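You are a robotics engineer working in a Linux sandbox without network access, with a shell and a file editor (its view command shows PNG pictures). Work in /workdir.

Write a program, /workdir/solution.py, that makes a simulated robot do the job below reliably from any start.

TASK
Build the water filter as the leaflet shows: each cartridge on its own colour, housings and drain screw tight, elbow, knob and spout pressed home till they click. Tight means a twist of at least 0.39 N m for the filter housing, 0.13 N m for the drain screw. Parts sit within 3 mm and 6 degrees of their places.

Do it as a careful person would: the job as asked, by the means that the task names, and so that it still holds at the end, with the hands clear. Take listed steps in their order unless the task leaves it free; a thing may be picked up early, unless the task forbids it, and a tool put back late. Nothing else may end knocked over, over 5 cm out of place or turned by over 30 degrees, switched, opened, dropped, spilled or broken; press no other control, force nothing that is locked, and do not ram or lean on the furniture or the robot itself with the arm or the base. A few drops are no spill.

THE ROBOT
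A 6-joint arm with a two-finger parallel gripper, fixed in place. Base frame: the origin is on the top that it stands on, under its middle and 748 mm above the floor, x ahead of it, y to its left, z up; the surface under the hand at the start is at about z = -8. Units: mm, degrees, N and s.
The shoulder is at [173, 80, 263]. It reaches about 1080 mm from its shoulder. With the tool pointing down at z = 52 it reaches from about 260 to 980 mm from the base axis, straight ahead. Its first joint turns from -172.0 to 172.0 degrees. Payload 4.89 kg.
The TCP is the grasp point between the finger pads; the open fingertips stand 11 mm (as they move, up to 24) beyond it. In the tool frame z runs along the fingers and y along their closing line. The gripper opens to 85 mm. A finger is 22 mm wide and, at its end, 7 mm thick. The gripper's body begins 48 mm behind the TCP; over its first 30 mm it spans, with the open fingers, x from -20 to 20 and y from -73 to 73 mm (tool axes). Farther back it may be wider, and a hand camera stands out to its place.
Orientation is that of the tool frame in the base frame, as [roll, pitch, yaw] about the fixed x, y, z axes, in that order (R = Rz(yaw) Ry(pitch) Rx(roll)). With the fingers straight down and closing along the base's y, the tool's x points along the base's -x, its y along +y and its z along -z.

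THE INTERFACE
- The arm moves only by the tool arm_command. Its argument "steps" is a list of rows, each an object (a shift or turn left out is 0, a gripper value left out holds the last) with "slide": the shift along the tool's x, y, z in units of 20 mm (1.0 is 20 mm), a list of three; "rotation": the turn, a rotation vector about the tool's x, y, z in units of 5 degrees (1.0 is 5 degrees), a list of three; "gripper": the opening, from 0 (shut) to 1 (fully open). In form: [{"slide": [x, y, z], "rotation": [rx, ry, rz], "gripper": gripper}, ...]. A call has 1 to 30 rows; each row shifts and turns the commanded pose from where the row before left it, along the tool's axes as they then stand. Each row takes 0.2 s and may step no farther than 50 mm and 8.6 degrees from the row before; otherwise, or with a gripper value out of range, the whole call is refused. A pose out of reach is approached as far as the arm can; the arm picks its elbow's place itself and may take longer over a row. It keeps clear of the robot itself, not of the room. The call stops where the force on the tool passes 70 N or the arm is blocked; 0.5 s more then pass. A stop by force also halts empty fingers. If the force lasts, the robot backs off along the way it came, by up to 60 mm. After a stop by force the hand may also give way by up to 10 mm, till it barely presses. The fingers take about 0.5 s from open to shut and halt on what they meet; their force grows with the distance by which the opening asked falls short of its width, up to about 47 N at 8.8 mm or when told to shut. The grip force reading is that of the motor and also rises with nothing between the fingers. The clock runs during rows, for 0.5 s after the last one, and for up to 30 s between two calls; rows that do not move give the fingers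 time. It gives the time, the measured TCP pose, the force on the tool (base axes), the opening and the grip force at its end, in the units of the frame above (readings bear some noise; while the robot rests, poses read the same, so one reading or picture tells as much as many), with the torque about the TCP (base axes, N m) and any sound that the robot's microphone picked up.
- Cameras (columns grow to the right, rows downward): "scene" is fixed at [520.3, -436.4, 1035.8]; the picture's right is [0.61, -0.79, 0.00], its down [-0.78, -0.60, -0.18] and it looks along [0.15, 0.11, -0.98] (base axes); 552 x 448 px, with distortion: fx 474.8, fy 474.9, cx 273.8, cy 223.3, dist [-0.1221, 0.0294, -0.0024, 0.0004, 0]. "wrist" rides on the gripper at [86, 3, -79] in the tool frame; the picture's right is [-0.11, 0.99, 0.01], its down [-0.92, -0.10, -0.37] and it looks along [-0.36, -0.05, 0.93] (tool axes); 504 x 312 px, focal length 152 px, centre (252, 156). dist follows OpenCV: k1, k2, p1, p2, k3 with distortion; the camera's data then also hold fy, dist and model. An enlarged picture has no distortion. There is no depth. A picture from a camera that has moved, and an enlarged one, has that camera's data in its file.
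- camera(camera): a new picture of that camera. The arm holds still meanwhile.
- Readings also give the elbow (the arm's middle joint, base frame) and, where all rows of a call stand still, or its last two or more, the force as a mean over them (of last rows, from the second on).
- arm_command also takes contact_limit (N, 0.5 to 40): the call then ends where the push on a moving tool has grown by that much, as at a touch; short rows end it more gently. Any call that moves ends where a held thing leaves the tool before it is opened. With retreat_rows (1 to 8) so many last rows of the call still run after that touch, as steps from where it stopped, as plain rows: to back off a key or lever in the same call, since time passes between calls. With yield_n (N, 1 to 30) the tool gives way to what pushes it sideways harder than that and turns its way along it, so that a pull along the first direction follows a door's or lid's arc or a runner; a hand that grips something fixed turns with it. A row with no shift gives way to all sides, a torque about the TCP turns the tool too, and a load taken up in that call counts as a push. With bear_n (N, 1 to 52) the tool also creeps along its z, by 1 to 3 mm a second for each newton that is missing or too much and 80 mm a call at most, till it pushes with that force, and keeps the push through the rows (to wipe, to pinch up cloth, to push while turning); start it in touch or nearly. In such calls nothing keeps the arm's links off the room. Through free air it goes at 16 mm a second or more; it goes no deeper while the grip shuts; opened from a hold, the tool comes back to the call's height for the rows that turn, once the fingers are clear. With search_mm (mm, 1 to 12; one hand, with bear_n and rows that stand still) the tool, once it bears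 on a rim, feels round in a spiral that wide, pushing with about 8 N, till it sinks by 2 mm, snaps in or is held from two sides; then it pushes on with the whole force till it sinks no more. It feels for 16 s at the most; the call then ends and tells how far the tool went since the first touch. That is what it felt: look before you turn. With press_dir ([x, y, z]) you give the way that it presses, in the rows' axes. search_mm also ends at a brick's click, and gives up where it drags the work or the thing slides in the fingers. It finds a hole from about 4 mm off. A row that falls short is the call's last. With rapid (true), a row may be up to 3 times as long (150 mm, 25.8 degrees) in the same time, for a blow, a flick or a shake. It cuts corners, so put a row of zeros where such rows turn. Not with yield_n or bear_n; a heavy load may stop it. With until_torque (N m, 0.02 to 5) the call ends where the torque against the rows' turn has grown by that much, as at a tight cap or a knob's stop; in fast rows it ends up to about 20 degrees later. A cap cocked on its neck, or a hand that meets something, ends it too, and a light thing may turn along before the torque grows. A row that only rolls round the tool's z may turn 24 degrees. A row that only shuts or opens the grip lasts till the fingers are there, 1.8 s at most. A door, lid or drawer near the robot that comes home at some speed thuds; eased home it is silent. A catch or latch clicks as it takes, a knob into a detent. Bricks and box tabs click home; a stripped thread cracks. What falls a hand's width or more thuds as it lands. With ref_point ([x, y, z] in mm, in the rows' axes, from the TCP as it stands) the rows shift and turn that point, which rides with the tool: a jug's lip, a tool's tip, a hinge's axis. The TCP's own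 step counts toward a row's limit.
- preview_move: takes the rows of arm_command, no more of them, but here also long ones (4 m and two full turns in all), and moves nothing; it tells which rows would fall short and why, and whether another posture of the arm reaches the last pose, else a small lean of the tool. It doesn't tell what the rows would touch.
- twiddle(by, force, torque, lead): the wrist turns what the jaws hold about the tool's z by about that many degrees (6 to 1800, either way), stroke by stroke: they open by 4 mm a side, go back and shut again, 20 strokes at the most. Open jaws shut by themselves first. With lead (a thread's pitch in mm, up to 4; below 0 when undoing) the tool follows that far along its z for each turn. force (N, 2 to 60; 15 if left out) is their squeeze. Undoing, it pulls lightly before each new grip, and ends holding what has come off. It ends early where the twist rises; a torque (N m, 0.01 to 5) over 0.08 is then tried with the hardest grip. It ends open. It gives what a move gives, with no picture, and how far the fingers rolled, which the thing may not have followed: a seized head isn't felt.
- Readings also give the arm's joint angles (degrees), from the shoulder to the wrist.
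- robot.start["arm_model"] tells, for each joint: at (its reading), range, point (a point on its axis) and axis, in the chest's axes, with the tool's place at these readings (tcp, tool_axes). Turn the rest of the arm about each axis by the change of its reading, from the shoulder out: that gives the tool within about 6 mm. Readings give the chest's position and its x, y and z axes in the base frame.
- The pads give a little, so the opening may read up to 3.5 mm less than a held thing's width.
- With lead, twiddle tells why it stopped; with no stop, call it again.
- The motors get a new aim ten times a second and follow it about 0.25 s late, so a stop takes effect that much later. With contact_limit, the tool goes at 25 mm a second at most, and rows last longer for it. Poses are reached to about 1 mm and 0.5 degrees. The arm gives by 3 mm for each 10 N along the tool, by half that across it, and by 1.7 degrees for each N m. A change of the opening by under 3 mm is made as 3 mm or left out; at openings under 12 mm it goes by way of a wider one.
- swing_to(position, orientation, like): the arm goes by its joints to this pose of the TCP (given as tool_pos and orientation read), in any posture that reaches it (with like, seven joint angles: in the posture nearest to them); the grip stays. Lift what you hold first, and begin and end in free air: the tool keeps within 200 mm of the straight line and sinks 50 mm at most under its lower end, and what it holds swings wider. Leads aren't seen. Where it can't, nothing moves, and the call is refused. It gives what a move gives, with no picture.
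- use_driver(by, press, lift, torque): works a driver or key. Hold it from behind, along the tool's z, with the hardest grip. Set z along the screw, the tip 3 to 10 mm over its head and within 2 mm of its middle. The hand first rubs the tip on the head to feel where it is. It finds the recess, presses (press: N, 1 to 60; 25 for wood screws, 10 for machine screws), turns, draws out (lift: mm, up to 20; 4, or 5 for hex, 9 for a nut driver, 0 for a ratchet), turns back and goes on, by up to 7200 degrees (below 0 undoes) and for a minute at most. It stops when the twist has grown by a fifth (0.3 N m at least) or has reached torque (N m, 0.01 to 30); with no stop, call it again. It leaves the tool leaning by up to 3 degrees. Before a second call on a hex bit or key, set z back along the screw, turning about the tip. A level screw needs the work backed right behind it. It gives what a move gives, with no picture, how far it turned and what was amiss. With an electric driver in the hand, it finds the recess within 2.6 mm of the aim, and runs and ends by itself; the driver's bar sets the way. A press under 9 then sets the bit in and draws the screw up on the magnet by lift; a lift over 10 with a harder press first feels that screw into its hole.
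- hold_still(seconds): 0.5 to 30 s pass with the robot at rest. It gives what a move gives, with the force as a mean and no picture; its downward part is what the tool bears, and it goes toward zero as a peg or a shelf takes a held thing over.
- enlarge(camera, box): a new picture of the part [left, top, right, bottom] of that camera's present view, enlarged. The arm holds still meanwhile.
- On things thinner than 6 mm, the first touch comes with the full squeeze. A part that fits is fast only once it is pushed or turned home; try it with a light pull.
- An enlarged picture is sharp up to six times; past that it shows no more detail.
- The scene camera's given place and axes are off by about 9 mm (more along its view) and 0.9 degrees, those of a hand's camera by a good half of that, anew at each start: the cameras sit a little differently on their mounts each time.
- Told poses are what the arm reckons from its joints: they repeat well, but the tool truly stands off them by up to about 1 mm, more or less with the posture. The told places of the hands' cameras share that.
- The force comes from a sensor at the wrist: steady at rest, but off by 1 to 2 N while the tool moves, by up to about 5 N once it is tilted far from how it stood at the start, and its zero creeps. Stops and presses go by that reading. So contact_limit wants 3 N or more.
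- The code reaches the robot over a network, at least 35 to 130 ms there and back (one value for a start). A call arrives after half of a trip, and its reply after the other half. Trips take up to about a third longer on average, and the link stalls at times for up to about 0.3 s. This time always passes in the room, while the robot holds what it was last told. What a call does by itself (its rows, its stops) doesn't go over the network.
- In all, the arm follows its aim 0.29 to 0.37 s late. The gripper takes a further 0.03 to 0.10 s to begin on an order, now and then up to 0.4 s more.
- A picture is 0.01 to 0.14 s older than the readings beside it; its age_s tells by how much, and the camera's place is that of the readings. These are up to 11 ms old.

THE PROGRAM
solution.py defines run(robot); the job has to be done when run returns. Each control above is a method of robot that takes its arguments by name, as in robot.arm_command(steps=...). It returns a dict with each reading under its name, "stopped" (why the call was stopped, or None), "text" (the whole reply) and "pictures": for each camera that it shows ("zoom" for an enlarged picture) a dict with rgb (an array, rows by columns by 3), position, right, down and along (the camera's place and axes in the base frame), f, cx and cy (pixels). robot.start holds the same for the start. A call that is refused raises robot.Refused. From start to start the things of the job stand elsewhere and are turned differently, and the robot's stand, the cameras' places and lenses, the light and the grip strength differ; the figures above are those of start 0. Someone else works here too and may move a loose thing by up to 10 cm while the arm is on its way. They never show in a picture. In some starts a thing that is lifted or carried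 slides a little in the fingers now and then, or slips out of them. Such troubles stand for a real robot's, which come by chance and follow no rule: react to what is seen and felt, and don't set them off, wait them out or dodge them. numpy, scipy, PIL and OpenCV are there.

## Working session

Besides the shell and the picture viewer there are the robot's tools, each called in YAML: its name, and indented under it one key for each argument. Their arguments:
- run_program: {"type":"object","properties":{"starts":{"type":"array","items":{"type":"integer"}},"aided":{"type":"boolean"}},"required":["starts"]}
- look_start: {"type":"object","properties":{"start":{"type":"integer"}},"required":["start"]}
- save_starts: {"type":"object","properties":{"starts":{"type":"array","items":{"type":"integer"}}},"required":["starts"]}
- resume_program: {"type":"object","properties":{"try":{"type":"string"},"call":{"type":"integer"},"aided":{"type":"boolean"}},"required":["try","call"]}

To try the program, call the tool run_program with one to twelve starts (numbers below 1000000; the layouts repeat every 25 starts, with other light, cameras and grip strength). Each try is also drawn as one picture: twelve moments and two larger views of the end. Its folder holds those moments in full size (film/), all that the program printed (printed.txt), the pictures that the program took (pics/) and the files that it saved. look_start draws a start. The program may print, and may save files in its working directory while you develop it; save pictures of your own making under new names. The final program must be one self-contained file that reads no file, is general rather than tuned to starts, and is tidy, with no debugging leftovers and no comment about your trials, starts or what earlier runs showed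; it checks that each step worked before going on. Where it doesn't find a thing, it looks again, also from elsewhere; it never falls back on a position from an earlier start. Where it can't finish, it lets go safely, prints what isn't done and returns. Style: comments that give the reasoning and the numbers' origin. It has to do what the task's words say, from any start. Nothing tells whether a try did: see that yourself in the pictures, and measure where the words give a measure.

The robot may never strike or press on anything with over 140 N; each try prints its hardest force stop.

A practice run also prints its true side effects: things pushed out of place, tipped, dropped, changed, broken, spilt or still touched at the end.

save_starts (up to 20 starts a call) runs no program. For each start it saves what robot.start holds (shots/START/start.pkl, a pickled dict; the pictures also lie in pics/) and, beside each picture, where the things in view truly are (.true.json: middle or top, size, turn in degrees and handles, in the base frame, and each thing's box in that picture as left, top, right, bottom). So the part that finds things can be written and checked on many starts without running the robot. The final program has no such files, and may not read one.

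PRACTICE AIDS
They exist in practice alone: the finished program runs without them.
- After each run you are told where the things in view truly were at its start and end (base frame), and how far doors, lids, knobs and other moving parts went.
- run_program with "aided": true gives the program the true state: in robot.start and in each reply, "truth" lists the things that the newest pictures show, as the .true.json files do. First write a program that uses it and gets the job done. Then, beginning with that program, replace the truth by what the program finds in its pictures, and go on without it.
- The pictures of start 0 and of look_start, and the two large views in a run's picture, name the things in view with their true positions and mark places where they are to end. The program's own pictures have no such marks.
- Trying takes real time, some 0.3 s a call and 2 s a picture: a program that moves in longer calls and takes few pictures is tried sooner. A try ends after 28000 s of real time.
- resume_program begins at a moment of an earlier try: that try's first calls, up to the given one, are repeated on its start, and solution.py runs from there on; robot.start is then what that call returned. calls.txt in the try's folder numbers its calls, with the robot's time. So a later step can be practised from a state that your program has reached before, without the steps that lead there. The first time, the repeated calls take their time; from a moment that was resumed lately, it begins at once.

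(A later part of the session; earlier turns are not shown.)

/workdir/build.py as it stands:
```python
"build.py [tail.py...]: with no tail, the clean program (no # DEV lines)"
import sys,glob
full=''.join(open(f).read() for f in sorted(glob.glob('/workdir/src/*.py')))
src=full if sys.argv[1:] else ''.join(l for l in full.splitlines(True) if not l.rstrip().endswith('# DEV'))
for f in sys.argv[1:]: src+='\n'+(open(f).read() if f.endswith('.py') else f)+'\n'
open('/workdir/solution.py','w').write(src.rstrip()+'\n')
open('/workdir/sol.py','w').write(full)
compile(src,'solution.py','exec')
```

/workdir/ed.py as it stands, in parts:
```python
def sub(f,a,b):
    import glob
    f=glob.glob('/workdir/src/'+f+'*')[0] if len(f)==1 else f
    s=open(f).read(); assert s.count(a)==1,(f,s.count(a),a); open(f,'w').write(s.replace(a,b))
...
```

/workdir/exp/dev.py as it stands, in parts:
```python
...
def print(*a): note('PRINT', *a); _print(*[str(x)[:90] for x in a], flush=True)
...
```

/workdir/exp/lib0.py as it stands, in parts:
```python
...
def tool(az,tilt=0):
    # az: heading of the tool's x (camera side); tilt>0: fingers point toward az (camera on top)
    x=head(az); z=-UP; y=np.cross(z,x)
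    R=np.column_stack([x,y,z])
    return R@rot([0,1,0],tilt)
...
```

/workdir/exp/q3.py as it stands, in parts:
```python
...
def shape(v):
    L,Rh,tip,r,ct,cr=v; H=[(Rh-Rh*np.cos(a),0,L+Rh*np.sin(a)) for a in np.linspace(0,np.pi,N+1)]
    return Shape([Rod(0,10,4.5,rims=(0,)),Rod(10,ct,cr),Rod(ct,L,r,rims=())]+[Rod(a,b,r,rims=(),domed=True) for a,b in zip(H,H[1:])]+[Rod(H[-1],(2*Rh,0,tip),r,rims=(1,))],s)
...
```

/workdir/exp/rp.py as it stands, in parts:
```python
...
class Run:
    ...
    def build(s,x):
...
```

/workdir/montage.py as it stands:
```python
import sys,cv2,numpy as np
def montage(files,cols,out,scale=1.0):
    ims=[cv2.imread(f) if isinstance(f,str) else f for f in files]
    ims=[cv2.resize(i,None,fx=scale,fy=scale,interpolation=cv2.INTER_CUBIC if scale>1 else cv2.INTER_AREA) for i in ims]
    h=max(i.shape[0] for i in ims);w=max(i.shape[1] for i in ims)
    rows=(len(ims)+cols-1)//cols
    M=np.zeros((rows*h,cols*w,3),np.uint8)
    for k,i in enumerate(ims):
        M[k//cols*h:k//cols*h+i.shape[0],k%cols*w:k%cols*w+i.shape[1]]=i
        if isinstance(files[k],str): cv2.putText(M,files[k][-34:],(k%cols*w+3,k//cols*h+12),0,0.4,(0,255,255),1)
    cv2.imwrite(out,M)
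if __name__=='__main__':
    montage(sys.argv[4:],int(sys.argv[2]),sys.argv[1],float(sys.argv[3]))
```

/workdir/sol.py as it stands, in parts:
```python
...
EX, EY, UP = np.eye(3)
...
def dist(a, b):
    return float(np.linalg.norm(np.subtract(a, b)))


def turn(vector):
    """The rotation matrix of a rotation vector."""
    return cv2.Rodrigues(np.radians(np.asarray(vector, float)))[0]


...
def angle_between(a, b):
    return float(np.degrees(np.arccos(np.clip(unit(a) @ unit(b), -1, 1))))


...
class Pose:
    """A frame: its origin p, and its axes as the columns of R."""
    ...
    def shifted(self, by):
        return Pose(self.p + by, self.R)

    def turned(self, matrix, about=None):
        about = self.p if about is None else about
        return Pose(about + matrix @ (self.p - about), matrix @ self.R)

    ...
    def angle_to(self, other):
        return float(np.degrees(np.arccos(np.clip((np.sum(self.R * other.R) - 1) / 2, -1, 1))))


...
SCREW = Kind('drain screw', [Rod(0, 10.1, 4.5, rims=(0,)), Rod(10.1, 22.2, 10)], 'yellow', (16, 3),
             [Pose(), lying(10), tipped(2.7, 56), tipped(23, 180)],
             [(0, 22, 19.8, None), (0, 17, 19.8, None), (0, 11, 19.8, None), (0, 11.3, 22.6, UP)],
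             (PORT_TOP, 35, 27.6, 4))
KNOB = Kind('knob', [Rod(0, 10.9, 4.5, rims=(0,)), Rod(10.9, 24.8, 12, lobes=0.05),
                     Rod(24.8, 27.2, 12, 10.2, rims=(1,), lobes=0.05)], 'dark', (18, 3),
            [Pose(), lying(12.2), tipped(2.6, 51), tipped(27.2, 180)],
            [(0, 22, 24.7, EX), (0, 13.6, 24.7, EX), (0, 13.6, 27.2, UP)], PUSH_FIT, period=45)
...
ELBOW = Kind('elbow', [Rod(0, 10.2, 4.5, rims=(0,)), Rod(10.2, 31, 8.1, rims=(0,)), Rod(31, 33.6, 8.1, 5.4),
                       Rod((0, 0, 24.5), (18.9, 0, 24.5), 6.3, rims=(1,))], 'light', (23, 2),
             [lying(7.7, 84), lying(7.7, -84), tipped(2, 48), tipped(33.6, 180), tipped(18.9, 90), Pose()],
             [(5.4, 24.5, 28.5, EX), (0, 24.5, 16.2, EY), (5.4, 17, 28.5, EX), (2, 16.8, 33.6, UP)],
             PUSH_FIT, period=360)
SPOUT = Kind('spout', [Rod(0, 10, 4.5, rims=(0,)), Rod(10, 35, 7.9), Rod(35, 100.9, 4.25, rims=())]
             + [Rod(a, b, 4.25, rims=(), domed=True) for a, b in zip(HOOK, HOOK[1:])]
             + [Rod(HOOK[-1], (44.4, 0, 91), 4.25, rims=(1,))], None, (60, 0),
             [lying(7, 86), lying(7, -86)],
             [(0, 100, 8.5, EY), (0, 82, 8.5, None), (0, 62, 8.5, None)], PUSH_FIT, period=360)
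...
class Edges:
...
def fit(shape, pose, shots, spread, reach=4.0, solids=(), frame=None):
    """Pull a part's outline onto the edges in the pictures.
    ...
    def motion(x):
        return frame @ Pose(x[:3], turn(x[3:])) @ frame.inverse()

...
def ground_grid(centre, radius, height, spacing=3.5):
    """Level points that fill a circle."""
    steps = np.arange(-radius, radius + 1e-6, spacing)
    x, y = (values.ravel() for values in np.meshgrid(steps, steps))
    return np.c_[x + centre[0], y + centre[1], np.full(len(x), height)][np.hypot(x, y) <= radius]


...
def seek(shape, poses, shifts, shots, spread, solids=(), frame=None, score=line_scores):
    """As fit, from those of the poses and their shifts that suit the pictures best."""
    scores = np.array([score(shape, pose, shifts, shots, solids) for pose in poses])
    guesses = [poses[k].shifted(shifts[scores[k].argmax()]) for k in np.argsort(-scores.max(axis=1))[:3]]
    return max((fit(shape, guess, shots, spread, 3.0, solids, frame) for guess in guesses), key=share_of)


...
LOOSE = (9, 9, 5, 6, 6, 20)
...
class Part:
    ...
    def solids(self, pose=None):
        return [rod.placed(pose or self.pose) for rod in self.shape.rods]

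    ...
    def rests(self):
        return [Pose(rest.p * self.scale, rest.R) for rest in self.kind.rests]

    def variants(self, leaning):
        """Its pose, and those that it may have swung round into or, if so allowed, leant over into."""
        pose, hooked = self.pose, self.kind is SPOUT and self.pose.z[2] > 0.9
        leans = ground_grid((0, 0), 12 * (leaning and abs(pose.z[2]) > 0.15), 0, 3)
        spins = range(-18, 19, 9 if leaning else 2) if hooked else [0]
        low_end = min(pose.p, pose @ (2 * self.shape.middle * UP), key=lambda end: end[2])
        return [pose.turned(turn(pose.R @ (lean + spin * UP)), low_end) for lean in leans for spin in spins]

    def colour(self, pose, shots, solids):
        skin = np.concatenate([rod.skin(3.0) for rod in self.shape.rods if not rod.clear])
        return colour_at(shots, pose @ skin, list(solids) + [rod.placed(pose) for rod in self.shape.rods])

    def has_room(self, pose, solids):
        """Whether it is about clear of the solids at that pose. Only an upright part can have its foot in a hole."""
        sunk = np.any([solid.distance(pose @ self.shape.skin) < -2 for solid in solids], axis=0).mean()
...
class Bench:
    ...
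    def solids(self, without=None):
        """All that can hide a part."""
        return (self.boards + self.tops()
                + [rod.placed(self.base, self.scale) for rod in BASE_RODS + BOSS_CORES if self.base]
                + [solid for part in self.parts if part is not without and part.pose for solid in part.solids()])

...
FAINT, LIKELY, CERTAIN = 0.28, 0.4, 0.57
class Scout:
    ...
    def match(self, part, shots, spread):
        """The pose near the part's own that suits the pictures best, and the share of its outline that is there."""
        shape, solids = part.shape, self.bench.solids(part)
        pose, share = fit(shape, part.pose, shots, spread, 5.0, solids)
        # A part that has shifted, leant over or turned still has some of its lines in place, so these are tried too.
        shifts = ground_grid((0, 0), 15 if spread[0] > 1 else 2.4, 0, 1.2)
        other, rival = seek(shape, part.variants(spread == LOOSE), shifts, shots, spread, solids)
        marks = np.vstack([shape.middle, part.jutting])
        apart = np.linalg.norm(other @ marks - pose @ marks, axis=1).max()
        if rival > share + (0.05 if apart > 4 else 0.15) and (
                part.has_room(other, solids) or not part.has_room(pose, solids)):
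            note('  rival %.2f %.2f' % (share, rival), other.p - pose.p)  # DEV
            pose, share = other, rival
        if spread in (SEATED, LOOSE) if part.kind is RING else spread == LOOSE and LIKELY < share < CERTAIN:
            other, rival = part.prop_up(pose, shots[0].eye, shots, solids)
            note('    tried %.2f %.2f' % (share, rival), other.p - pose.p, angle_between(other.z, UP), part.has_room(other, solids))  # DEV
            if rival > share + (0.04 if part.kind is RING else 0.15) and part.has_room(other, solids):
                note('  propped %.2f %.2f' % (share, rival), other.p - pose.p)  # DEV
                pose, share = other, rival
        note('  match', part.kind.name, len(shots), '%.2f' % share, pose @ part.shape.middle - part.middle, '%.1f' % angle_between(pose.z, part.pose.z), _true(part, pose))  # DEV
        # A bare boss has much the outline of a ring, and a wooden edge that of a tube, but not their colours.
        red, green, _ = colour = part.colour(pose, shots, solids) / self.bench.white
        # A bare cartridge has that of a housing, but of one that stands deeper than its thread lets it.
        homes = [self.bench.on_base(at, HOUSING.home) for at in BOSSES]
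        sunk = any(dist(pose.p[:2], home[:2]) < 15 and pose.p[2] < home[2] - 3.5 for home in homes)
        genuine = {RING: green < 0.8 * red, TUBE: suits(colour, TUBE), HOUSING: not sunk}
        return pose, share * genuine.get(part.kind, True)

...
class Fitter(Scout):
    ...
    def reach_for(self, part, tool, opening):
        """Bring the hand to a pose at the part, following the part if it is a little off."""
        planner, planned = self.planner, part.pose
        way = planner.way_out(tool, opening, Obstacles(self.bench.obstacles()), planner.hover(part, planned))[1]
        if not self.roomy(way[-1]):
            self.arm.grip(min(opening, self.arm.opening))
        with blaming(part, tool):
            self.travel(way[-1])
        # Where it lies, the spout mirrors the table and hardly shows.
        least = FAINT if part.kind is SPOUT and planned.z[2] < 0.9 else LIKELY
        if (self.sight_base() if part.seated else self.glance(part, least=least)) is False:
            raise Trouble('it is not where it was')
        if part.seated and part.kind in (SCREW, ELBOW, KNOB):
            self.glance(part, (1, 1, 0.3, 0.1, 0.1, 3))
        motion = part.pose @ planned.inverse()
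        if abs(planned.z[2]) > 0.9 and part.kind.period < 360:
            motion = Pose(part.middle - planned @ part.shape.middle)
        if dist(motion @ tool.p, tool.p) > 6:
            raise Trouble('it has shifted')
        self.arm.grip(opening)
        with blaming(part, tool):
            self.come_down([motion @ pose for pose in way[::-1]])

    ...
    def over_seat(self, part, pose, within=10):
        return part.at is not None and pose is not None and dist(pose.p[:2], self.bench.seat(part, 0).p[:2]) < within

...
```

View /workdir/tmp/m1.png

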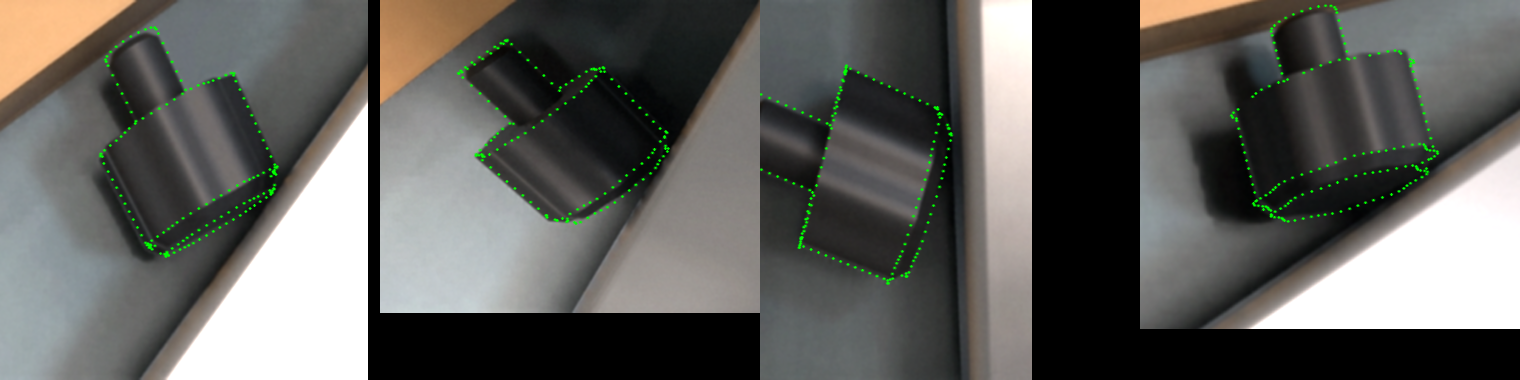

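```bash
cd /workdir && cat ed.py && cp sol.py tmp/sol_076.py && cat > tmp/e1.py <<'E'
from ed import *
sub('e','''    def variants(self, leaning):
        """Its pose, and those that it may have swung round into or, if so allowed, leant over into."""
        pose, hooked = self.pose, self.kind is SPOUT and self.pose.z[2] > 0.9
        leans = ground_grid((0, 0), 12 * (leaning and abs(pose.z[2]) > 0.15), 0, 3)
        spins = range(-18, 19, 9 if leaning else 2) if hooked else [0]
        low_end = min(pose.p, pose @ (2 * self.shape.middle * UP), key=lambda end: end[2])
        return [pose.turned(turn(pose.R @ (lean + spin * UP)), low_end) for lean in leans for spin in spins]
''','''    def variants(self, leaning):
        """Its pose, and those that it may have swung round into or, if so allowed, leant over into."""
        pose, hooked = self.pose, self.kind is SPOUT and self.pose.z[2] > 0.9
        leans = ground_grid((0, 0), 12 * (leaning and abs(pose.z[2]) > 0.15), 0, 3)
        spins = range(-18, 19, 9 if leaning else 2) if hooked else [0]
        low_end = min(pose.p, pose @ (2 * self.shape.middle * UP), key=lambda end: end[2])
        return [pose.turned(turn(pose.R @ (lean + spin * UP)), low_end) for lean in leans for spin in spins]

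    def tumbles(self):
        """All the poses in which it can rest with its core where that is now."""
        core, floor = self.scale * self.kind.core[0] * UP, (self.pose @ self.shape.skin)[:, 2].min()
        poses = [Pose(R=turn(UP * yaw)) @ rest for rest in self.rests() for yaw in range(0, 360, 10)]
        return [pose.shifted(np.r_[(self.pose @ core - pose @ core)[:2], floor]) for pose in poses]
''')
sub('h','''        other, rival = seek(shape, part.variants(spread == LOOSE), shifts, shots, spread, solids)
''','''        other, rival = seek(shape, part.variants(spread == LOOSE), shifts, shots, spread, solids)
        if spread == LOOSE and part.kind in (SCREW, ELBOW, KNOB) and max(share, rival) < CERTAIN:
            # From afar a small part is little more than a spot of its tone, so it may well lie another way.
            other, rival = max((other, rival), seek(shape, part.tumbles(), shifts, shots, spread, solids), key=share_of)
''')
E
PYTHONPATH=. python3 tmp/e1.py && python3 build.py exp/dev.py && time python3 exp/k1.py | grep -v "^match\|^find"; ls runs/*/log.pkl | wc -l; for d in runs/0{2,3,4,5,6,7}*; do [ -f $d/log.pkl ] && [ -d $d/pics ] && echo -n "$(basename $d) "; done; df -h . | tail -1
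```

```text
def sub(f,a,b):
    import glob
    f=glob.glob('/workdir/src/'+f+'*')[0] if len(f)==1 else f
    s=open(f).read(); assert s.count(a)==1,(f,s.count(a),a); open(f,'w').write(s.replace(a,b))
def cut(f,a,b,new):
    "replace from the start of a up to (not including) b"
    import glob
    f=glob.glob('/workdir/src/'+f+'*')[0] if len(f)==1 else f
    s=open(f).read(); assert s.count(a)==1,(f,s.count(a),a); i=s.index(a); j=s.index(b,i+1) if b else len(s); open(f,'w').write(s[:i]+new+s[j:])
  rival 0.27 0.44 [ 21.  -37.   -1.8]
    tried 0.44 0.47 [-0.  0.  0.] 91.08772877728944 True
  match knob 2 0.44 [  5.3 -10.1   0.2] 177.8 
knob 0.4391051086659644 [ 855.1 -304.8   10.2] [-0.5  0.9 -0. ] 0.0 0.2990319502027887
   0.24 [ 851.6 -296.6   11.6] [0. 0. 1.] True
   0.45 [ 855.2 -304.5    9.9] [-0.5  0.9 -0. ] True
   0.24 [ 853.2 -296.8    8.8] [-0.6 -0.5  0.6] True
   0.21 [ 849.7 -297.7   11.6] [ 0. -0. -1.] True
  rival 0.34 0.49 [ 20.2 -37.7  -2.3]
    tried 0.49 0.52 [ 0. -0.  0.] 89.25132349832802 True
  match knob 2 0.49 [  5.4 -10.   -0.6] 178.6 
knob 0.48787943054887606 [ 855.3 -304.5    9.4] [-0.5  0.9  0. ] 0.0 0.37573126176079086
   0.21 [ 852.7 -294.7   11.7] [ 0. -0.  1.] True
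   0.45 [ 855.3 -304.6    9.7] [-0.5  0.9  0. ] True
   0.21 [ 847.8 -301.     8.8] [0.6 0.5 0.6] True
   0.26 [ 855.6 -293.7   11.8] [-0. -0. -1.] True
100
022_start203 022_start210 022_start211 022_start212 022_start213 022_start214 022_start215 022_start217 024_start211 024_start215 024_start216 024_start218 024_start219 024_start220 024_start221 024_start223 030_start211 030_start218 030_start219 030_start222 030_start223 030_start224 030_start226 030_start227 031_start229 031_start230 031_start232 031_start233 031_start235 031_start238 031_start242 031_start249 032_start253 032_start254 032_start255 032_start256 032_start257 032_start258 032_start259 032_start260 032_start262 032_start263 033_start264 033_start265 033_start266 033_start267 033_start270 033_start271 033_start274 033_start275 033_start276 033_start277 048_start255 048_start264 048_start274 048_start275 052_start212 052_start219 052_start220 052_start223 052_start230 052_start255 052_start260 052_start267 052_start275 052_start280 058_start223 058_start255 058_start267 058_start275 060_start300 061_start300 061_start301 061_start303 062_start274 062_start300 064_start303 064_start306 066_start306 068_start314 068_start315 068_start317 076_start318 076_start319 076_start320 076_start321 076_start322 076_start323 076_start324 076_start325 076_start326 076_start327 /dev/vda        252G  9.3G   72G  12% /
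real	0m4.094s
user	0m4.245s
sys	0m0.028s
```

```bash
cd /workdir && sed -n 95,267p src/a_geometry.py; grep -h "match knob" runs/0{3,4,6,7}*/notes.txt | awk '{print $5,$6}' | sort | uniq -c | awk '{printf "%s:%s(%s) ",$2,$3,$1}'
```

```text
    def __init__(self, p=(0, 0, 0), R=np.eye(3)):
        self.p, self.R = np.array(p, float), np.array(R, float)
        self.x, self.y, self.z = self.R.T

    def __matmul__(self, other):
        if isinstance(other, Pose):
            return Pose(self @ other.p, self.R @ other.R)
        return np.asarray(other) @ self.R.T + self.p

    def inverse(self):
        return Pose(-self.R.T @ self.p, self.R.T)

    def local(self, points):
        return (np.asarray(points) - self.p) @ self.R

    def shifted(self, by):
        return Pose(self.p + by, self.R)

    def turned(self, matrix, about=None):
        about = self.p if about is None else about
        return Pose(about + matrix @ (self.p - about), matrix @ self.R)

    def toward(self, other, share):
        return Pose(self.p + share * (other.p - self.p),
                    self.R @ turn(share * turn_vector(self.R.T @ other.R)))

    def angle_to(self, other):
        return float(np.degrees(np.arccos(np.clip((np.sum(self.R * other.R) - 1) / 2, -1, 1))))


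# Sight lines that graze a solid by less than this pass it, so that it doesn't hide its own outline.
GRAZE = 0.15


class Rod:
    """A cylinder or cone from a to b (points, or heights on the z axis), perhaps with a bore.

    rims tells which of its ends show as a line in a picture; a clear rod hides nothing; lobes is
    the share by which the radius swells and shrinks, eight times round; a domed rod is round at b.
    """

    def __init__(self, a, b, radius, end_radius=None, bore=0.0, rims=(0, 1), clear=False, lobes=0.0, domed=False):
        self.a, self.b = (v * UP if np.isscalar(v) else np.array(v, float) for v in (a, b))
        self.radii = np.array([radius, radius if end_radius is None else end_radius], float)
        self.bore, self.rims, self.clear, self.lobes, self.domed = bore, rims, clear, lobes, domed
        self.length, self.axis = dist(self.a, self.b), unit(self.b - self.a)
        self.middle = (self.a + self.b) / 2
        self.reach = float(np.hypot(self.length / 2, self.radii.max()))

    def placed(self, pose, scale=1.0):
        return Rod(pose @ (self.a * scale), pose @ (self.b * scale), *self.radii * scale,
                   self.bore * scale, self.rims, self.clear, self.lobes, self.domed)

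    def distance(self, points):
        """How far the points are from the solid; below zero inside it."""
        d = points - self.a
        t = d @ self.axis
        r = np.sqrt(np.maximum(dot(d, d) - t * t, 0))
        radial = r - self.radii[0] - np.diff(self.radii) * np.clip(t / self.length, 0, 1)
        if self.bore:
            radial = np.maximum(radial, self.bore - r)
        axial = np.abs(t - self.length / 2) - self.length / 2
        return (np.hypot(np.maximum(radial, 0), np.maximum(axial, 0))
                + np.minimum(np.maximum(radial, axial), 0))

    def hides(self, points, eye):
        """Which points it hides: their sight lines run between its ends, mantle and bore."""
        if self.clear:
            return np.zeros(len(points), bool)
        start, ray = points - self.a, eye - points
        height, climb = start @ self.axis, ray @ self.axis + 1e-9
        ends = (np.array([[GRAZE], [self.length - GRAZE]]) - height) / climb
        start, ray = start - np.outer(height, self.axis), ray - np.outer(climb, self.axis)
        speed = dot(ray, ray) + 1e-9
        nearest = -dot(start, ray) / speed
        miss = dot(start, start) - nearest ** 2 * speed
        outer, inner = (np.sqrt(np.maximum(radius ** 2 - miss, 0) / speed)
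                        for radius in (self.radii.min() - GRAZE, self.bore and self.bore + GRAZE))
        enter = np.maximum(np.maximum(ends.min(axis=0), nearest - outer), 0)
        leave = np.minimum(np.minimum(ends.max(axis=0), nearest + outer), 1)
        return (enter < leave) & ((enter < nearest - inner) | (leave > nearest + inner))

    def circle(self, share, radius, spacing):
        """Points round the axis at that share of the length, and their tangents."""
        u, v = across(self.axis)
        angles = np.linspace(0, 2 * np.pi, max(6, int(2 * np.pi * radius / spacing)), endpoint=False)
        angles = angles[:, None]
        out, along = np.cos(angles) * u + np.sin(angles) * v, np.cos(angles) * v - np.sin(angles) * u
        return (self.a + share * (self.b - self.a) + radius * (1 - self.lobes * np.cos(8 * angles)) * out,
                along + 8 * self.lobes * np.sin(8 * angles) * out)

    def lines(self, eye, spacing):
        """Points and tangents of its rims and of its two flanks as seen from the eye."""
        for end in self.rims:
            for radius in filter(None, (self.radii[end], self.bore)):
                yield self.circle(end, radius, spacing)
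        if self.domed:
            yield Rod(self.b, eye, 0).circle(0, self.radii[1], spacing)
        height = (eye - self.a) @ self.axis
        aside = eye - self.a - height * self.axis
        slope = (self.radii[1] - self.radii[0]) / self.length
        cosine = (self.radii[0] + slope * height) / max(np.linalg.norm(aside), 1e-6)
        # A foreshortened flank gets fewer points, so that it counts as much as it shows.
        count = round(self.length * np.linalg.norm(aside) / dist(eye, self.a) / spacing)
        if abs(cosine) < 1 and count:
            shares = (np.arange(count)[:, None] + 0.5) / count
            for sine in np.sqrt(1 - cosine ** 2) * np.array([-1, 1]):
                out = cosine * unit(aside) + sine * cross(self.axis, unit(aside))
                first, last = self.a + self.radii[0] * out, self.b + self.radii[1] * out
                yield first + shares * (last - first), np.tile(unit(last - first), (count, 1))

    def skin(self, spacing):
        """Points spread over its mantle and its end faces."""
        shares = np.linspace(0, 1, int(self.length / spacing) + 2)
        rings = [(share, np.interp(share, (0, 1), self.radii)) for share in shares]
        rings += [(end, radius) for end in self.rims
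                  for radius in np.arange(self.radii[end] - spacing, self.bore, -spacing)]
        return np.concatenate([self.circle(*ring, spacing)[0] for ring in rings])


class Box:
    """A box between two corners that are given in a frame."""

    def __init__(self, low, high, pose=Pose()):
        self.pose = Pose(pose @ (np.add(low, high) / 2), pose.R)
        self.half = np.abs(np.subtract(high, low)) / 2
        self.middle, self.reach = self.pose.p, float(np.linalg.norm(self.half))

    def placed(self, pose, scale=1.0):
        return Box(-self.half * scale, self.half * scale, pose @ Pose(self.middle * scale, self.pose.R))

    def distance(self, points):
        d = np.abs(self.pose.local(points)) - self.half
        return np.linalg.norm(np.maximum(d, 0), axis=-1) + np.minimum(d.max(axis=-1), 0)

    def hides(self, points, eye):
        start = self.pose.local(points)
        faces = (np.array([-1, 1])[:, None, None] * (self.half - GRAZE) - start) / (
            self.pose.local(eye) - start + 1e-9)
        return np.maximum(faces.min(axis=0).max(axis=1), 0) < np.minimum(faces.max(axis=0).min(axis=1), 1)


def hidden(points, eye, solids):
    """Which of the points lie behind one of the solids."""
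    covered = np.zeros(len(points), bool)
    if len(points):
        rays = unit(points - eye)
        for solid in solids:
            toward = solid.middle - eye
            if toward @ toward - max((rays @ toward).max(), 0) ** 2 < solid.reach ** 2:
                covered |= solid.hides(points, eye)
    return covered


class Shape:
    """A part's solid, made of rods, in the part's own frame."""

    def __init__(self, rods, scale=1.0):
        self.rods = [rod.placed(Pose(), scale) for rod in rods]
        self.skin = np.concatenate([rod.skin(6.0) for rod in self.rods])
        self.middle = (self.skin.min(axis=0) + self.skin.max(axis=0)) / 2
        self.reach = float(np.linalg.norm(self.skin - self.middle, axis=1).max())
        self.longest = np.eye(3)[np.ptp(self.skin, axis=0).argmax()]

    def outline(self, pose, eye, spacing):
        """Points and tangents of the lines that it shows to the eye when it stands at the pose."""
        eye = pose.local(eye)
        lines = [line for rod in self.rods for line in rod.lines(eye, spacing)]
        points, tangents = (np.concatenate(column) for column in zip(*lines))
        seen = ~hidden(points, eye, self.rods)
        return pose @ points[seen], tangents[seen] @ pose.R.T


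1:0.20(1) 1:0.25(1) 1:0.31(1) 1:0.38(1) 1:0.40(1) 1:0.44(2) 1:0.46(1) 1:0.48(1) 1:0.49(3) 1:0.50(1) 1:0.53(3) 1:0.54(2) 1:0.55(2) 1:0.56(3) 1:0.57(4) 1:0.58(5) 1:0.59(4) 1:0.60(7) 1:0.61(4) 1:0.62(8) 1:0.63(5) 1:0.64(3) 1:0.65(4) 1:0.66(5) 1:0.67(10) 1:0.68(8) 1:0.69(12) 1:0.70(8) 1:0.71(13) 1:0.72(16) 1:0.73(16) 1:0.74(16) 1:0.75(16) 1:0.76(24) 1:0.77(16) 1:0.78(18) 1:0.79(17) 1:0.80(12) 1:0.81(9) 1:0.82(6) 1:0.83(4) 1:0.84(5) 1:0.85(2) 1:0.86(4) 1:0.88(1) 1:0.89(1) 1:0.90(1) 1:0.91(3) 1:0.92(2) 1:0.93(2) 2:0.06(1) 2:0.07(1) 2:0.08(4) 2:0.09(2) 2:0.11(2) 2:0.12(3) 2:0.13(5) 2:0.14(1) 2:0.15(6) 2:0.16(6) 2:0.17(4) 2:0.18(4) 2:0.19(5) 2:0.20(8) 2:0.21(4) 2:0.22(4) 2:0.23(8) 2:0.24(3) 2:0.25(6) 2:0.26(5) 2:0.27(8) 2:0.28(6) 2:0.29(4) 2:0.30(10) 2:0.31(4) 2:0.32(4) 2:0.33(2) 2:0.34(6) 2:0.36(1) 2:0.37(2) 2:0.39(1) 2:0.40(4) 2:0.41(2) 2:0.42(1) 2:0.43(1) 2:0.44(3) 2:0.45(1) 2:0.46(6) 2:0.47(1) 2:0.48(4) 2:0.49(4) 2:0.50(5) 2:0.52(1) 2:0.53(2) 2:0.54(3) 2:0.55(5) 2:0.56(1) 2:0.57(4) 2:0.58(7) 2:0.59(5) 2:0.60(6) 2:0.61(1) 2:0.62(1) 2:0.64(3) 2:0.69(1) 2:0.71(1) 2:0.77(1) 2:0.81(1) 2:0.83(1) 2:0.84(1) 2:0.85(1) 2:0.86(1) 2:0.88(3) 2:0.90(2) 2:0.91(1) 
```

```bash
cd /workdir && cat > exp/k3.py <<'E'
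from rp import *
sol.note=lambda *a:0
import os
for d in sorted(glob.glob('runs/0[2-7]*/log.pkl')):
    name=d.split('/')[1]
    try: R=Run(name)
    except Exception as e: continue
    n=0
    for x in R.states:
        if x['name']=='match' and x['parts'][x['args'][0][1]][0]=='knob' and abs(x['parts'][x['args'][0][1]][1][1][2,2])<0.3:
            try: f,a,_=R.build(x)
            except Exception as e: print(name,'ERR',e); break
            part,shots,spread=a; solids=f.bench.solids(part); spread=tuple(spread)
            pose,share=f.match(part,shots,spread)
            if share<0.3: continue
            S=[fit(part.shape,pose@Pose(R=turn(UP*r)),shots,spread,2,solids)[1] for r in range(0,45,5)]
            print(name,x['call'],len(shots),'%.2f'%share,' '.join('%.2f'%s for s in S)); n+=1
            if n>3: break
E
time python3 exp/k3.py
```

```text
Traceback (most recent call last):
  File "/workdir/exp/k3.py", line 13, in <module>
    part,shots,spread=a; solids=f.bench.solids(part); spread=tuple(spread)
    ^^^^^^^^^^^^^^^^^
ValueError: too many values to unpack (expected 3)

real	0m0.433s
user	0m0.552s
sys	0m0.040s
```

```bash
cd /workdir && sed -i 's/part,shots,spread=a;/part,shots,spread=a[:3];/' exp/k3.py && time python3 exp/k3.py
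```

```text
022_start214 639 1 0.35 0.36 0.41 0.62 0.72 0.54 0.46 0.43 0.42 0.39
022_start214 644 2 0.55 0.55 0.61 0.62 0.63 0.63 0.54 0.53 0.50 0.56
022_start214 647 1 0.61 0.61 0.64 0.62 0.61 0.60 0.60 0.56 0.59 0.62
022_start214 652 1 0.54 0.54 0.60 0.65 0.67 0.60 0.57 0.56 0.57 0.56
030_start222 183 2 0.57 0.55 0.56 0.53 0.43 0.45 0.46 0.45 0.54 0.57
030_start222 736 1 0.73 0.72 0.68 0.48 0.45 0.40 0.37 0.37 0.48 0.69
030_start222 741 1 0.74 0.74 0.58 0.46 0.36 0.38 0.37 0.39 0.48 0.70
030_start222 752 2 0.64 0.65 0.63 0.61 0.56 0.39 0.43 0.61 0.63 0.64
030_start227 63 2 0.60 0.61 0.62 0.62 0.60 0.44 0.34 0.41 0.59 0.60
030_start227 122 1 0.62 0.62 0.68 0.57 0.45 0.39 0.38 0.37 0.38 0.49
030_start227 127 1 0.53 0.54 0.57 0.41 0.37 0.33 0.23 0.28 0.38 0.46
030_start227 137 2 0.58 0.59 0.58 0.57 0.52 0.40 0.40 0.52 0.59 0.58
031_start229 53919 2 0.56 0.59 0.58 0.55 0.34 0.32 0.35 0.56 0.56 0.59
031_start229 53921 1 0.58 0.58 0.57 0.60 0.60 0.58 0.62 0.65 0.66 0.62
031_start229 53926 1 0.44 0.45 0.43 0.46 0.40 0.44 0.46 0.47 0.42 0.43
031_start230 3269 2 0.36 0.38 0.40 0.39 0.37 0.38 0.37 0.36 0.39 0.41
031_start230 3334 2 0.41 0.40 0.39 0.44 0.39 0.48 0.49 0.47 0.47 0.39
031_start230 3403 2 0.33 0.32 0.31 0.30 0.31 0.32 0.27 0.29 0.34 0.30
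031_start230 3407 2 0.34 0.36 0.37 0.37 0.35 0.37 0.34 0.37 0.31 0.33
031_start232 1869 2 0.57 0.57 0.55 0.51 0.46 0.41 0.44 0.50 0.53 0.52
031_start232 1871 1 0.49 0.49 0.50 0.50 0.55 0.55 0.57 0.52 0.50 0.54
031_start232 1882 2 0.48 0.48 0.47 0.47 0.43 0.36 0.39 0.40 0.45 0.46
031_start232 2111 1 0.67 0.67 0.60 0.50 0.40 0.43 0.42 0.44 0.55 0.68
031_start235 2260 2 0.59 0.60 0.60 0.62 0.55 0.59 0.59 0.55 0.57 0.60
031_start235 2262 1 0.77 0.77 0.78 0.59 0.41 0.34 0.32 0.37 0.41 0.56
031_start235 2267 1 0.60 0.63 0.59 0.41 0.23 0.23 0.28 0.30 0.34 0.51
031_start242 1920 2 0.60 0.61 0.59 0.56 0.46 0.41 0.40 0.51 0.58 0.61
031_start242 1922 1 0.55 0.57 0.49 0.53 0.57 0.65 0.55 0.63 0.55 0.51
031_start242 1927 1 0.56 0.61 0.57 0.52 0.54 0.53 0.59 0.63 0.63 0.55
031_start242 1937 2 0.59 0.61 0.59 0.57 0.54 0.50 0.45 0.49 0.56 0.60
032_start256 68 2 0.48 0.58 0.61 0.60 0.59 0.56 0.48 0.42 0.47 0.49
032_start256 72 2 0.58 0.58 0.58 0.57 0.54 0.55 0.58 0.59 0.56 0.57
032_start256 707 1 0.77 0.77 0.72 0.50 0.38 0.35 0.36 0.35 0.37 0.62
032_start256 712 1 0.86 0.86 0.86 0.41 0.33 0.29 0.22 0.26 0.33 0.61
033_start277 67 2 0.49 0.49 0.44 0.45 0.42 0.47 0.50 0.51 0.51 0.46
033_start277 71 2 0.45 0.46 0.44 0.43 0.43 0.45 0.41 0.44 0.49 0.47
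033_start277 196 1 0.40 0.40 0.33 0.32 0.35 0.40 0.56 0.64 0.63 0.52
033_start277 201 2 0.46 0.50 0.46 0.45 0.36 0.35 0.40 0.46 0.47 0.47
048_start264 1056 1 0.54 0.57 0.54 0.49 0.57 0.62 0.60 0.53 0.52 0.55
048_start264 1061 1 0.48 0.51 0.51 0.49 0.45 0.49 0.46 0.49 0.46 0.48
068_start314 979 1 0.57 0.59 0.61 0.56 0.57 0.60 0.68 0.58 0.58 0.56
068_start314 984 1 0.49 0.49 0.54 0.51 0.51 0.47 0.48 0.46 0.48 0.47
076_start322 74 2 0.44 0.44 0.45 0.43 0.43 0.52 0.54 0.57 0.54 0.53
076_start322 80 2 0.43 0.45 0.45 0.45 0.43 0.48 0.54 0.56 0.55 0.53
076_start322 200 2 0.49 0.52 0.46 0.47 0.48 0.49 0.50 0.51 0.51 0.52
076_start322 206 2 0.58 0.58 0.58 0.58 0.59 0.57 0.57 0.56 0.59 0.59
076_start327 141 1 0.38 0.37 0.32 0.32 0.35 0.45 0.57 0.61 0.56 0.47
076_start327 148 2 0.50 0.57 0.53 0.44 0.44 0.43 0.48 0.52 0.51 0.56
076_start327 166 2 0.58 0.58 0.59 0.58 0.53 0.45 0.48 0.52 0.56 0.61
076_start327 169 1 0.61 0.63 0.58 0.46 0.36 0.37 0.36 0.38 0.47 0.58
real	0m28.551s
user	0m28.093s
sys	0m0.134s
```

```bash
cd /workdir && cat > tmp/e2.py <<'E'
from ed import *
sub('e','''        pose, hooked = self.pose, self.kind is SPOUT and self.pose.z[2] > 0.9
        leans = ground_grid((0, 0), 12 * (leaning and abs(pose.z[2]) > 0.15), 0, 3)
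        spins = range(-18, 19, 9 if leaning else 2) if hooked else [0]
''','''        pose, spins = self.pose, [0]
        leans = ground_grid((0, 0), 12 * (leaning and abs(pose.z[2]) > 0.15), 0, 3)
        if self.kind is SPOUT and pose.z[2] > 0.9:
            spins = range(-18, 19, 9 if leaning else 2)
        elif self.kind is KNOB and abs(pose.z[2]) < 0.9:
            spins = range(-20, 21, 5)
''')
sub('e','''swung round into or, if so allowed, leant over into''','''swung or rolled into or, if so allowed, leant over into''')
sub('i','''        if dist(motion @ tool.p, tool.p) > 6:
''','''        if dist(motion @ tool.p, tool.p) > 6 or angle_between(motion.z, UP) > 4:
''')
E
PYTHONPATH=. python3 tmp/e2.py && python3 build.py exp/dev.py && time python3 exp/k3.py | awk '{m=0; for(i=5;i<=NF;i++) if($i>m) m=$i; print $1,$2,$3,$4,m}' | paste - - -
```

```text
022_start214 639 1 0.74 0.72	022_start214 644 2 0.55 0.63	022_start214 647 1 0.61 0.64
022_start214 652 1 0.54 0.67	030_start222 183 2 0.57 0.57	030_start222 736 1 0.73 0.72
030_start222 741 1 0.74 0.74	030_start222 752 2 0.64 0.65	030_start227 63 2 0.60 0.62
030_start227 122 1 0.62 0.68	030_start227 127 1 0.53 0.57	030_start227 137 2 0.59 0.59
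031_start229 53919 2 0.56 0.59	031_start229 53921 1 0.58 0.66	031_start229 53926 1 0.44 0.47
031_start230 3269 2 0.36 0.41	031_start230 3334 2 0.41 0.49	031_start230 3403 2 0.33 0.34
031_start230 3407 2 0.34 0.37	031_start232 1869 2 0.57 0.57	031_start232 1871 1 0.49 0.57
031_start232 1882 2 0.48 0.48	031_start232 2111 1 0.67 0.68	031_start235 2260 2 0.59 0.62
031_start235 2262 1 0.77 0.78	031_start235 2267 1 0.60 0.63	031_start242 1920 2 0.60 0.61
031_start242 1922 1 0.55 0.65	031_start242 1927 1 0.56 0.63	031_start242 1937 2 0.62 0.61
032_start256 68 2 0.48 0.61	032_start256 72 2 0.58 0.59	032_start256 707 1 0.77 0.77
032_start256 712 1 0.86 0.86	033_start277 67 2 0.49 0.51	033_start277 71 2 0.45 0.49
033_start277 196 1 0.65 0.65	033_start277 201 2 0.46 0.50	048_start264 1056 1 0.54 0.62
048_start264 1061 1 0.48 0.51	068_start314 979 1 0.57 0.68	068_start314 984 1 0.49 0.54
076_start322 74 2 0.44 0.57	076_start322 80 2 0.43 0.56	076_start322 200 2 0.49 0.52
076_start322 206 2 0.58 0.59	076_start327 141 1 0.63 0.63	076_start327 148 2 0.50 0.57
076_start327 166 2 0.58 0.61	076_start327 169 1 0.61 0.63	
real	0m28.201s
user	0m28.263s
sys	0m0.111s
```

```bash
cd /workdir && cat > tmp/e3.py <<'E'
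from ed import *
sub('e','''        poses = [Pose(R=turn(UP * yaw)) @ rest for rest in self.rests() for yaw in range(0, 360, 10)]
''','''        poses = [Pose(R=turn(UP * yaw)) @ rest @ Pose(R=turn(UP * roll)) for rest in self.rests()
                 for yaw in range(0, 360, 10) for roll in ((0, 15, 30) if self.kind is KNOB else (0,))]
''')
E
PYTHONPATH=. python3 tmp/e3.py && python3 build.py exp/dev.py && cat > exp/k4.py <<'E'
from rp import *
import sys,time
sol.note=lambda *a:0
k=int(sys.argv[1])
for d in sorted(glob.glob('runs/0[2-7]*/log.pkl'))[k::4]:
    name=d.split('/')[1]
    try: R=Run(name)
    except Exception as e: continue
    n=0
    for x in R.states:
        if x['name']=='match' and x['parts'][x['args'][0][1]][0] in('knob','elbow','drain screw') and tuple(x['args'][2][1])==LOOSE:
            try: f,a,_=R.build(x)
            except Exception as e: print(name,'ERR',e); break
            part,shots,spread=a[:3]; spread=tuple(spread)
            t=time.time(); pose,share=f.match(part,shots,spread); t=time.time()-t
            part.tumbles=lambda:[part.pose]
            p0,s0=f.match(part,shots,spread)
            if abs(share-s0)>0.005: print(name,x['call'],part.kind.name,'%.2f -> %.2f'%(s0,share),pose@part.shape.middle,pose@part.shape.middle-p0@part.shape.middle,'z %.2f -> %.2f, %.0f deg'%(p0.z[2],pose.z[2],pose.angle_to(p0)),'%.1fs'%t,'SEAT' if f.over_seat(part,part.pose) else '',flush=True)
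            n+=1
            if n>14: break
E
nproc; for k in 0 1 2 3; do OMP_NUM_THREADS=1 timeout 500 python3 exp/k4.py $k > tmp/k4_$k.txt 2>&1 & done; wait; cat tmp/k4_?.txt | sort
```

```text
2
024_start220 630 elbow 0.14 -> 0.21 [569.9 169.3 119.4] [-16.2   1.8  -1. ] z 0.08 -> -0.02, 175 deg 2.5s 
024_start220 658 elbow 0.12 -> 0.25 [558.8 181.2 151.3] [-9.3 -7.8  0.1] z 0.09 -> 0.06, 154 deg 2.4s 
030_start211 966 elbow 0.25 -> 0.33 [ 505.9 -340.4    9.1] [ 13.6 -10.7   7. ] z -0.03 -> -0.01, 122 deg 2.7s 
030_start222 65 knob 0.23 -> 0.55 [ 861.1 -296.2   10.4] [ 3.6 -5.1 -3.2] z -1.00 -> -0.00, 125 deg 5.7s 
030_start222 69 knob 0.21 -> 0.55 [ 861.1 -295.9    9.9] [ 7.3 -4.7 -5. ] z 1.00 -> -0.02, 140 deg 4.9s 
030_start223 734 drain screw 0.21 -> 0.25 [ 831.3 -443.3  152.4] [ 0.3 -2.8 -0.8] z 0.98 -> 0.55, 80 deg 1.8s 
031_start229 53315 drain screw 0.21 -> 0.29 [ 629.2 -375.5  146.2] [ -7.  -30.1  -3.7] z 0.99 -> -0.13, 92 deg 1.5s 
031_start229 53603 elbow 0.31 -> 0.45 [ 884.4 -402.2   21.9] [ 0.8 -7.  -0.1] z 0.99 -> 1.00, 102 deg 3.1s 
031_start229 53607 elbow 0.12 -> 0.21 [ 821.8 -627.4    2.6] [ -5.8 -16.    8.2] z -0.04 -> 0.67, 96 deg 1.1s 
031_start229 53611 elbow 0.10 -> 0.22 [ 895.7 -510.3   19.3] [  4.1   6.5 -13.9] z -0.90 -> 0.68, 163 deg 3.7s 
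031_start229 53655 elbow 0.24 -> 0.33 [ 318.  -177.    14.1] [-2.4 -0.8  5.4] z 0.03 -> 0.99, 180 deg 2.5s 
031_start229 53663 elbow 0.34 -> 0.45 [ 878.1 -403.3   21.2] [-6.  -9.   1.3] z 0.99 -> 0.99, 143 deg 3.4s 
031_start230 1683 drain screw 0.27 -> 0.33 [ 801.6 -144.8    7.7] [-4.6 -4.6 -2.1] z 0.99 -> 0.03, 98 deg 1.6s 
031_start230 1751 drain screw 0.26 -> 0.36 [ 489.3 -369.6  148.3] [ 8.1  4.2 -3.5] z -0.01 -> 0.57, 60 deg 1.2s 
031_start230 2307 elbow 0.26 -> 0.28 [ 472.9 -354.3    3.9] [-11.1  18.3  -0.9] z 0.01 -> -0.05, 115 deg 2.4s 
031_start230 2522 elbow 0.19 -> 0.31 [ 503.8 -271.4  152.7] [-11.5   9.   -0.2] z 0.17 -> 0.00, 94 deg 3.4s 
031_start232 1636 elbow 0.20 -> 0.22 [ 467.1 -349.5  103.6] [-27.7 -25.1   9.2] z -0.10 -> -0.02, 107 deg 2.1s 
031_start232 1800 knob 0.26 -> 0.15 [ 775.  -237.3   10.6] [-11.5  -9.8   1.7] z 0.02 -> 0.03, 5 deg 4.2s 
031_start232 1805 knob 0.19 -> 0.24 [1217.1  -78.    -9.2] [-20.1  10.3  -1.2] z -0.58 -> 0.58, 174 deg 9.3s 
031_start233 1637 knob 0.12 -> 0.19 [1126.9  -53.4   -4.7] [-9.1  0.7 -0.2] z 0.62 -> 0.64, 118 deg 8.7s 
031_start235 1991 elbow 0.30 -> 0.32 [ 561.6 -176.3   45.2] [ 2.3 -0.9 -3.3] z 0.99 -> 0.99, 41 deg 2.7s SEAT
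031_start235 2065 elbow 0.43 -> 0.68 [ 556.2 -227.     1.1] [ 2.3  7.9 -0.1] z -0.01 -> -0.01, 180 deg 1.6s 
031_start235 2073 elbow 0.37 -> 0.38 [ 613.3 -123.7   42.6] [ 3.  -6.3  9.8] z 0.02 -> -1.00, 124 deg 2.2s 
031_start235 2081 elbow 0.19 -> 0.34 [ 557.8 -181.2   40.1] [ 7.3 -2.5 -2.8] z -0.05 -> 0.01, 70 deg 2.2s 
031_start235 2085 elbow 0.36 -> 0.38 [ 682.  -223.4   45.6] [6.2 8.1 2.5] z 0.99 -> 0.99, 151 deg 3.0s 
031_start238 1127 elbow 0.35 -> 0.33 [570.6 -86.9  41.3] [-0.6  0.5 -0.1] z 0.99 -> 0.99, 7 deg 2.8s SEAT
031_start238 1236 knob 0.15 -> 0.21 [ 696.5 -178.1  145. ] [-13.    5.5   0. ] z 0.99 -> 0.61, 117 deg 5.2s 
031_start242 1835 elbow 0.43 -> 0.46 [ 702.5 -301.8   43.6] [10.4  2.5 -0.7] z 1.00 -> 1.00, 129 deg 2.3s SEAT
031_start242 1906 knob 0.31 -> 0.25 [ 600.1 -198.7   38.7] [ 4.7 16.  -1.7] z 0.99 -> 1.00, 10 deg 4.7s SEAT
031_start249 1083 elbow 0.19 -> 0.70 [ 694.6 -199.8  -14.8] [-13.7 -11.1  -5.9] z -0.25 -> 0.02, 180 deg 1.7s 
031_start249 1091 elbow 0.35 -> 0.61 [ 568.3 -227.    22.3] [  6.   16.5 -11.2] z 0.97 -> 0.68, 59 deg 1.0s SEAT
031_start249 1095 elbow 0.14 -> 0.24 [ 642.5 -176.1   34.6] [21.4 11.4 -3.3] z 0.71 -> -0.04, 156 deg 1.6s 
031_start249 1103 elbow 0.22 -> 0.33 [ 716.7 -321.3   21.2] [-12.    4.4 -11.3] z 1.00 -> -0.00, 113 deg 1.1s 
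031_start249 909 drain screw 0.21 -> 0.32 [ 550.6 -398.9  144.9] [-3.5  1.7 -4.1] z 0.98 -> 0.03, 101 deg 1.0s 
032_start260 1055 elbow 0.17 -> 0.25 [ 799.3 -518.7   11.9] [-13.4   1.2   6.8] z 0.02 -> 0.01, 173 deg 1.3s 
033_start267 894 drain screw 0.25 -> 0.28 [ 765.1 -645.9    2.6] [ 3.1 -6.  -2.6] z 0.98 -> 0.55, 151 deg 1.3s 
033_start274 620 drain screw 0.17 -> 0.25 [ 541.  -441.6    8.7] [14.4  4.5  0.8] z 1.00 -> -0.03, 147 deg 1.2s 
033_start276 701 elbow 0.05 -> 0.11 [ 723.1 -555.6   16.2] [ 0.4 -9.5  6.9] z 0.03 -> 0.01, 122 deg 2.7s 
033_start277 220 knob 0.19 -> 0.33 [ 827.7 -452.6   -4.6] [-7.3 -4.5 -0.3] z 0.70 -> -0.01, 88 deg 3.7s 
033_start277 75 knob 0.32 -> 0.45 [ 697.6 -315.9   29.6] [-14.1   6.2  -5.2] z 0.97 -> -0.11, 153 deg 1.7s 
033_start277 79 knob 0.23 -> 0.54 [ 832.3 -447.3    6.8] [ 3.4 -5.5 -4.7] z -0.89 -> -0.01, 145 deg 2.2s 
061_start300 595 drain screw 0.15 -> 0.28 [ 492.6 -460.8  140.3] [ 0.4  8.8 -7.5] z 1.00 -> 0.05, 94 deg 0.7s 
068_start317 1153 drain screw 0.85 -> 0.86 [ 653.5 -259.8   45.3] [-0. -0. -0.] z 1.00 -> 1.00, 41 deg 1.9s SEAT
076_start322 1074 knob 0.16 -> 0.51 [ 858.1 -305.7    9.7] [10.2 -3.9 -4.5] z 1.00 -> 0.01, 160 deg 2.1s 
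076_start322 1086 knob 0.06 -> 0.17 [ 843.  -204.6   35.7] [-14.1  -6.5   1.9] z 0.13 -> 0.57, 42 deg 2.2s 
076_start322 1137 knob 0.27 -> 0.52 [ 858.2 -305.8    9.8] [ 5.9 -9.5 -0.6] z -0.06 -> -0.00, 176 deg 2.0s 
076_start322 200 knob 0.34 -> 0.54 [ 855.3 -304.5    9.4] [  5.5 -10.1  -0.5] z -0.11 -> 0.01, 179 deg 2.8s 
076_start322 206 knob 0.20 -> 0.58 [ 855.  -304.7   10.3] [-12.2  -2.2   2. ] z 0.05 -> 0.02, 84 deg 3.3s 
076_start322 257 knob 0.32 -> 0.49 [ 855.2 -304.3    8.9] [  5.5 -10.1  -0.4] z -0.12 -> 0.02, 179 deg 2.8s 
076_start322 308 knob 0.32 -> 0.52 [ 855.2 -304.5    9.4] [  5.5 -10.   -0.5] z -0.11 -> 0.01, 180 deg 4.8s 
076_start322 359 knob 0.30 -> 0.54 [ 855.1 -304.6    9.2] [  5.6 -10.2  -0.4] z -0.10 -> 0.00, 180 deg 2.5s 
076_start322 365 knob 0.28 -> 0.40 [ 741.4 -178.9   33.5] [-7.8 -2.1 -4.6] z 0.90 -> -0.04, 166 deg 3.0s 
076_start322 416 knob 0.34 -> 0.51 [ 855.3 -304.5    9.2] [  5.5 -10.   -0.4] z -0.10 -> 0.01, 179 deg 2.8s 
076_start322 422 knob 0.25 -> 0.61 [ 855.3 -304.5   10. ] [-6.2 -7.1  1.4] z 0.02 -> 0.02, 78 deg 2.1s 
076_start322 74 knob 0.27 -> 0.55 [ 855.2 -304.8   10. ] [ 5.6 -9.8 -0.8] z -0.10 -> -0.01, 178 deg 2.5s 
076_start322 80 knob 0.28 -> 0.53 [ 855.2 -304.5    9.9] [ 5.8 -9.6 -1.1] z -0.09 -> -0.02, 178 deg 2.8s 
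```

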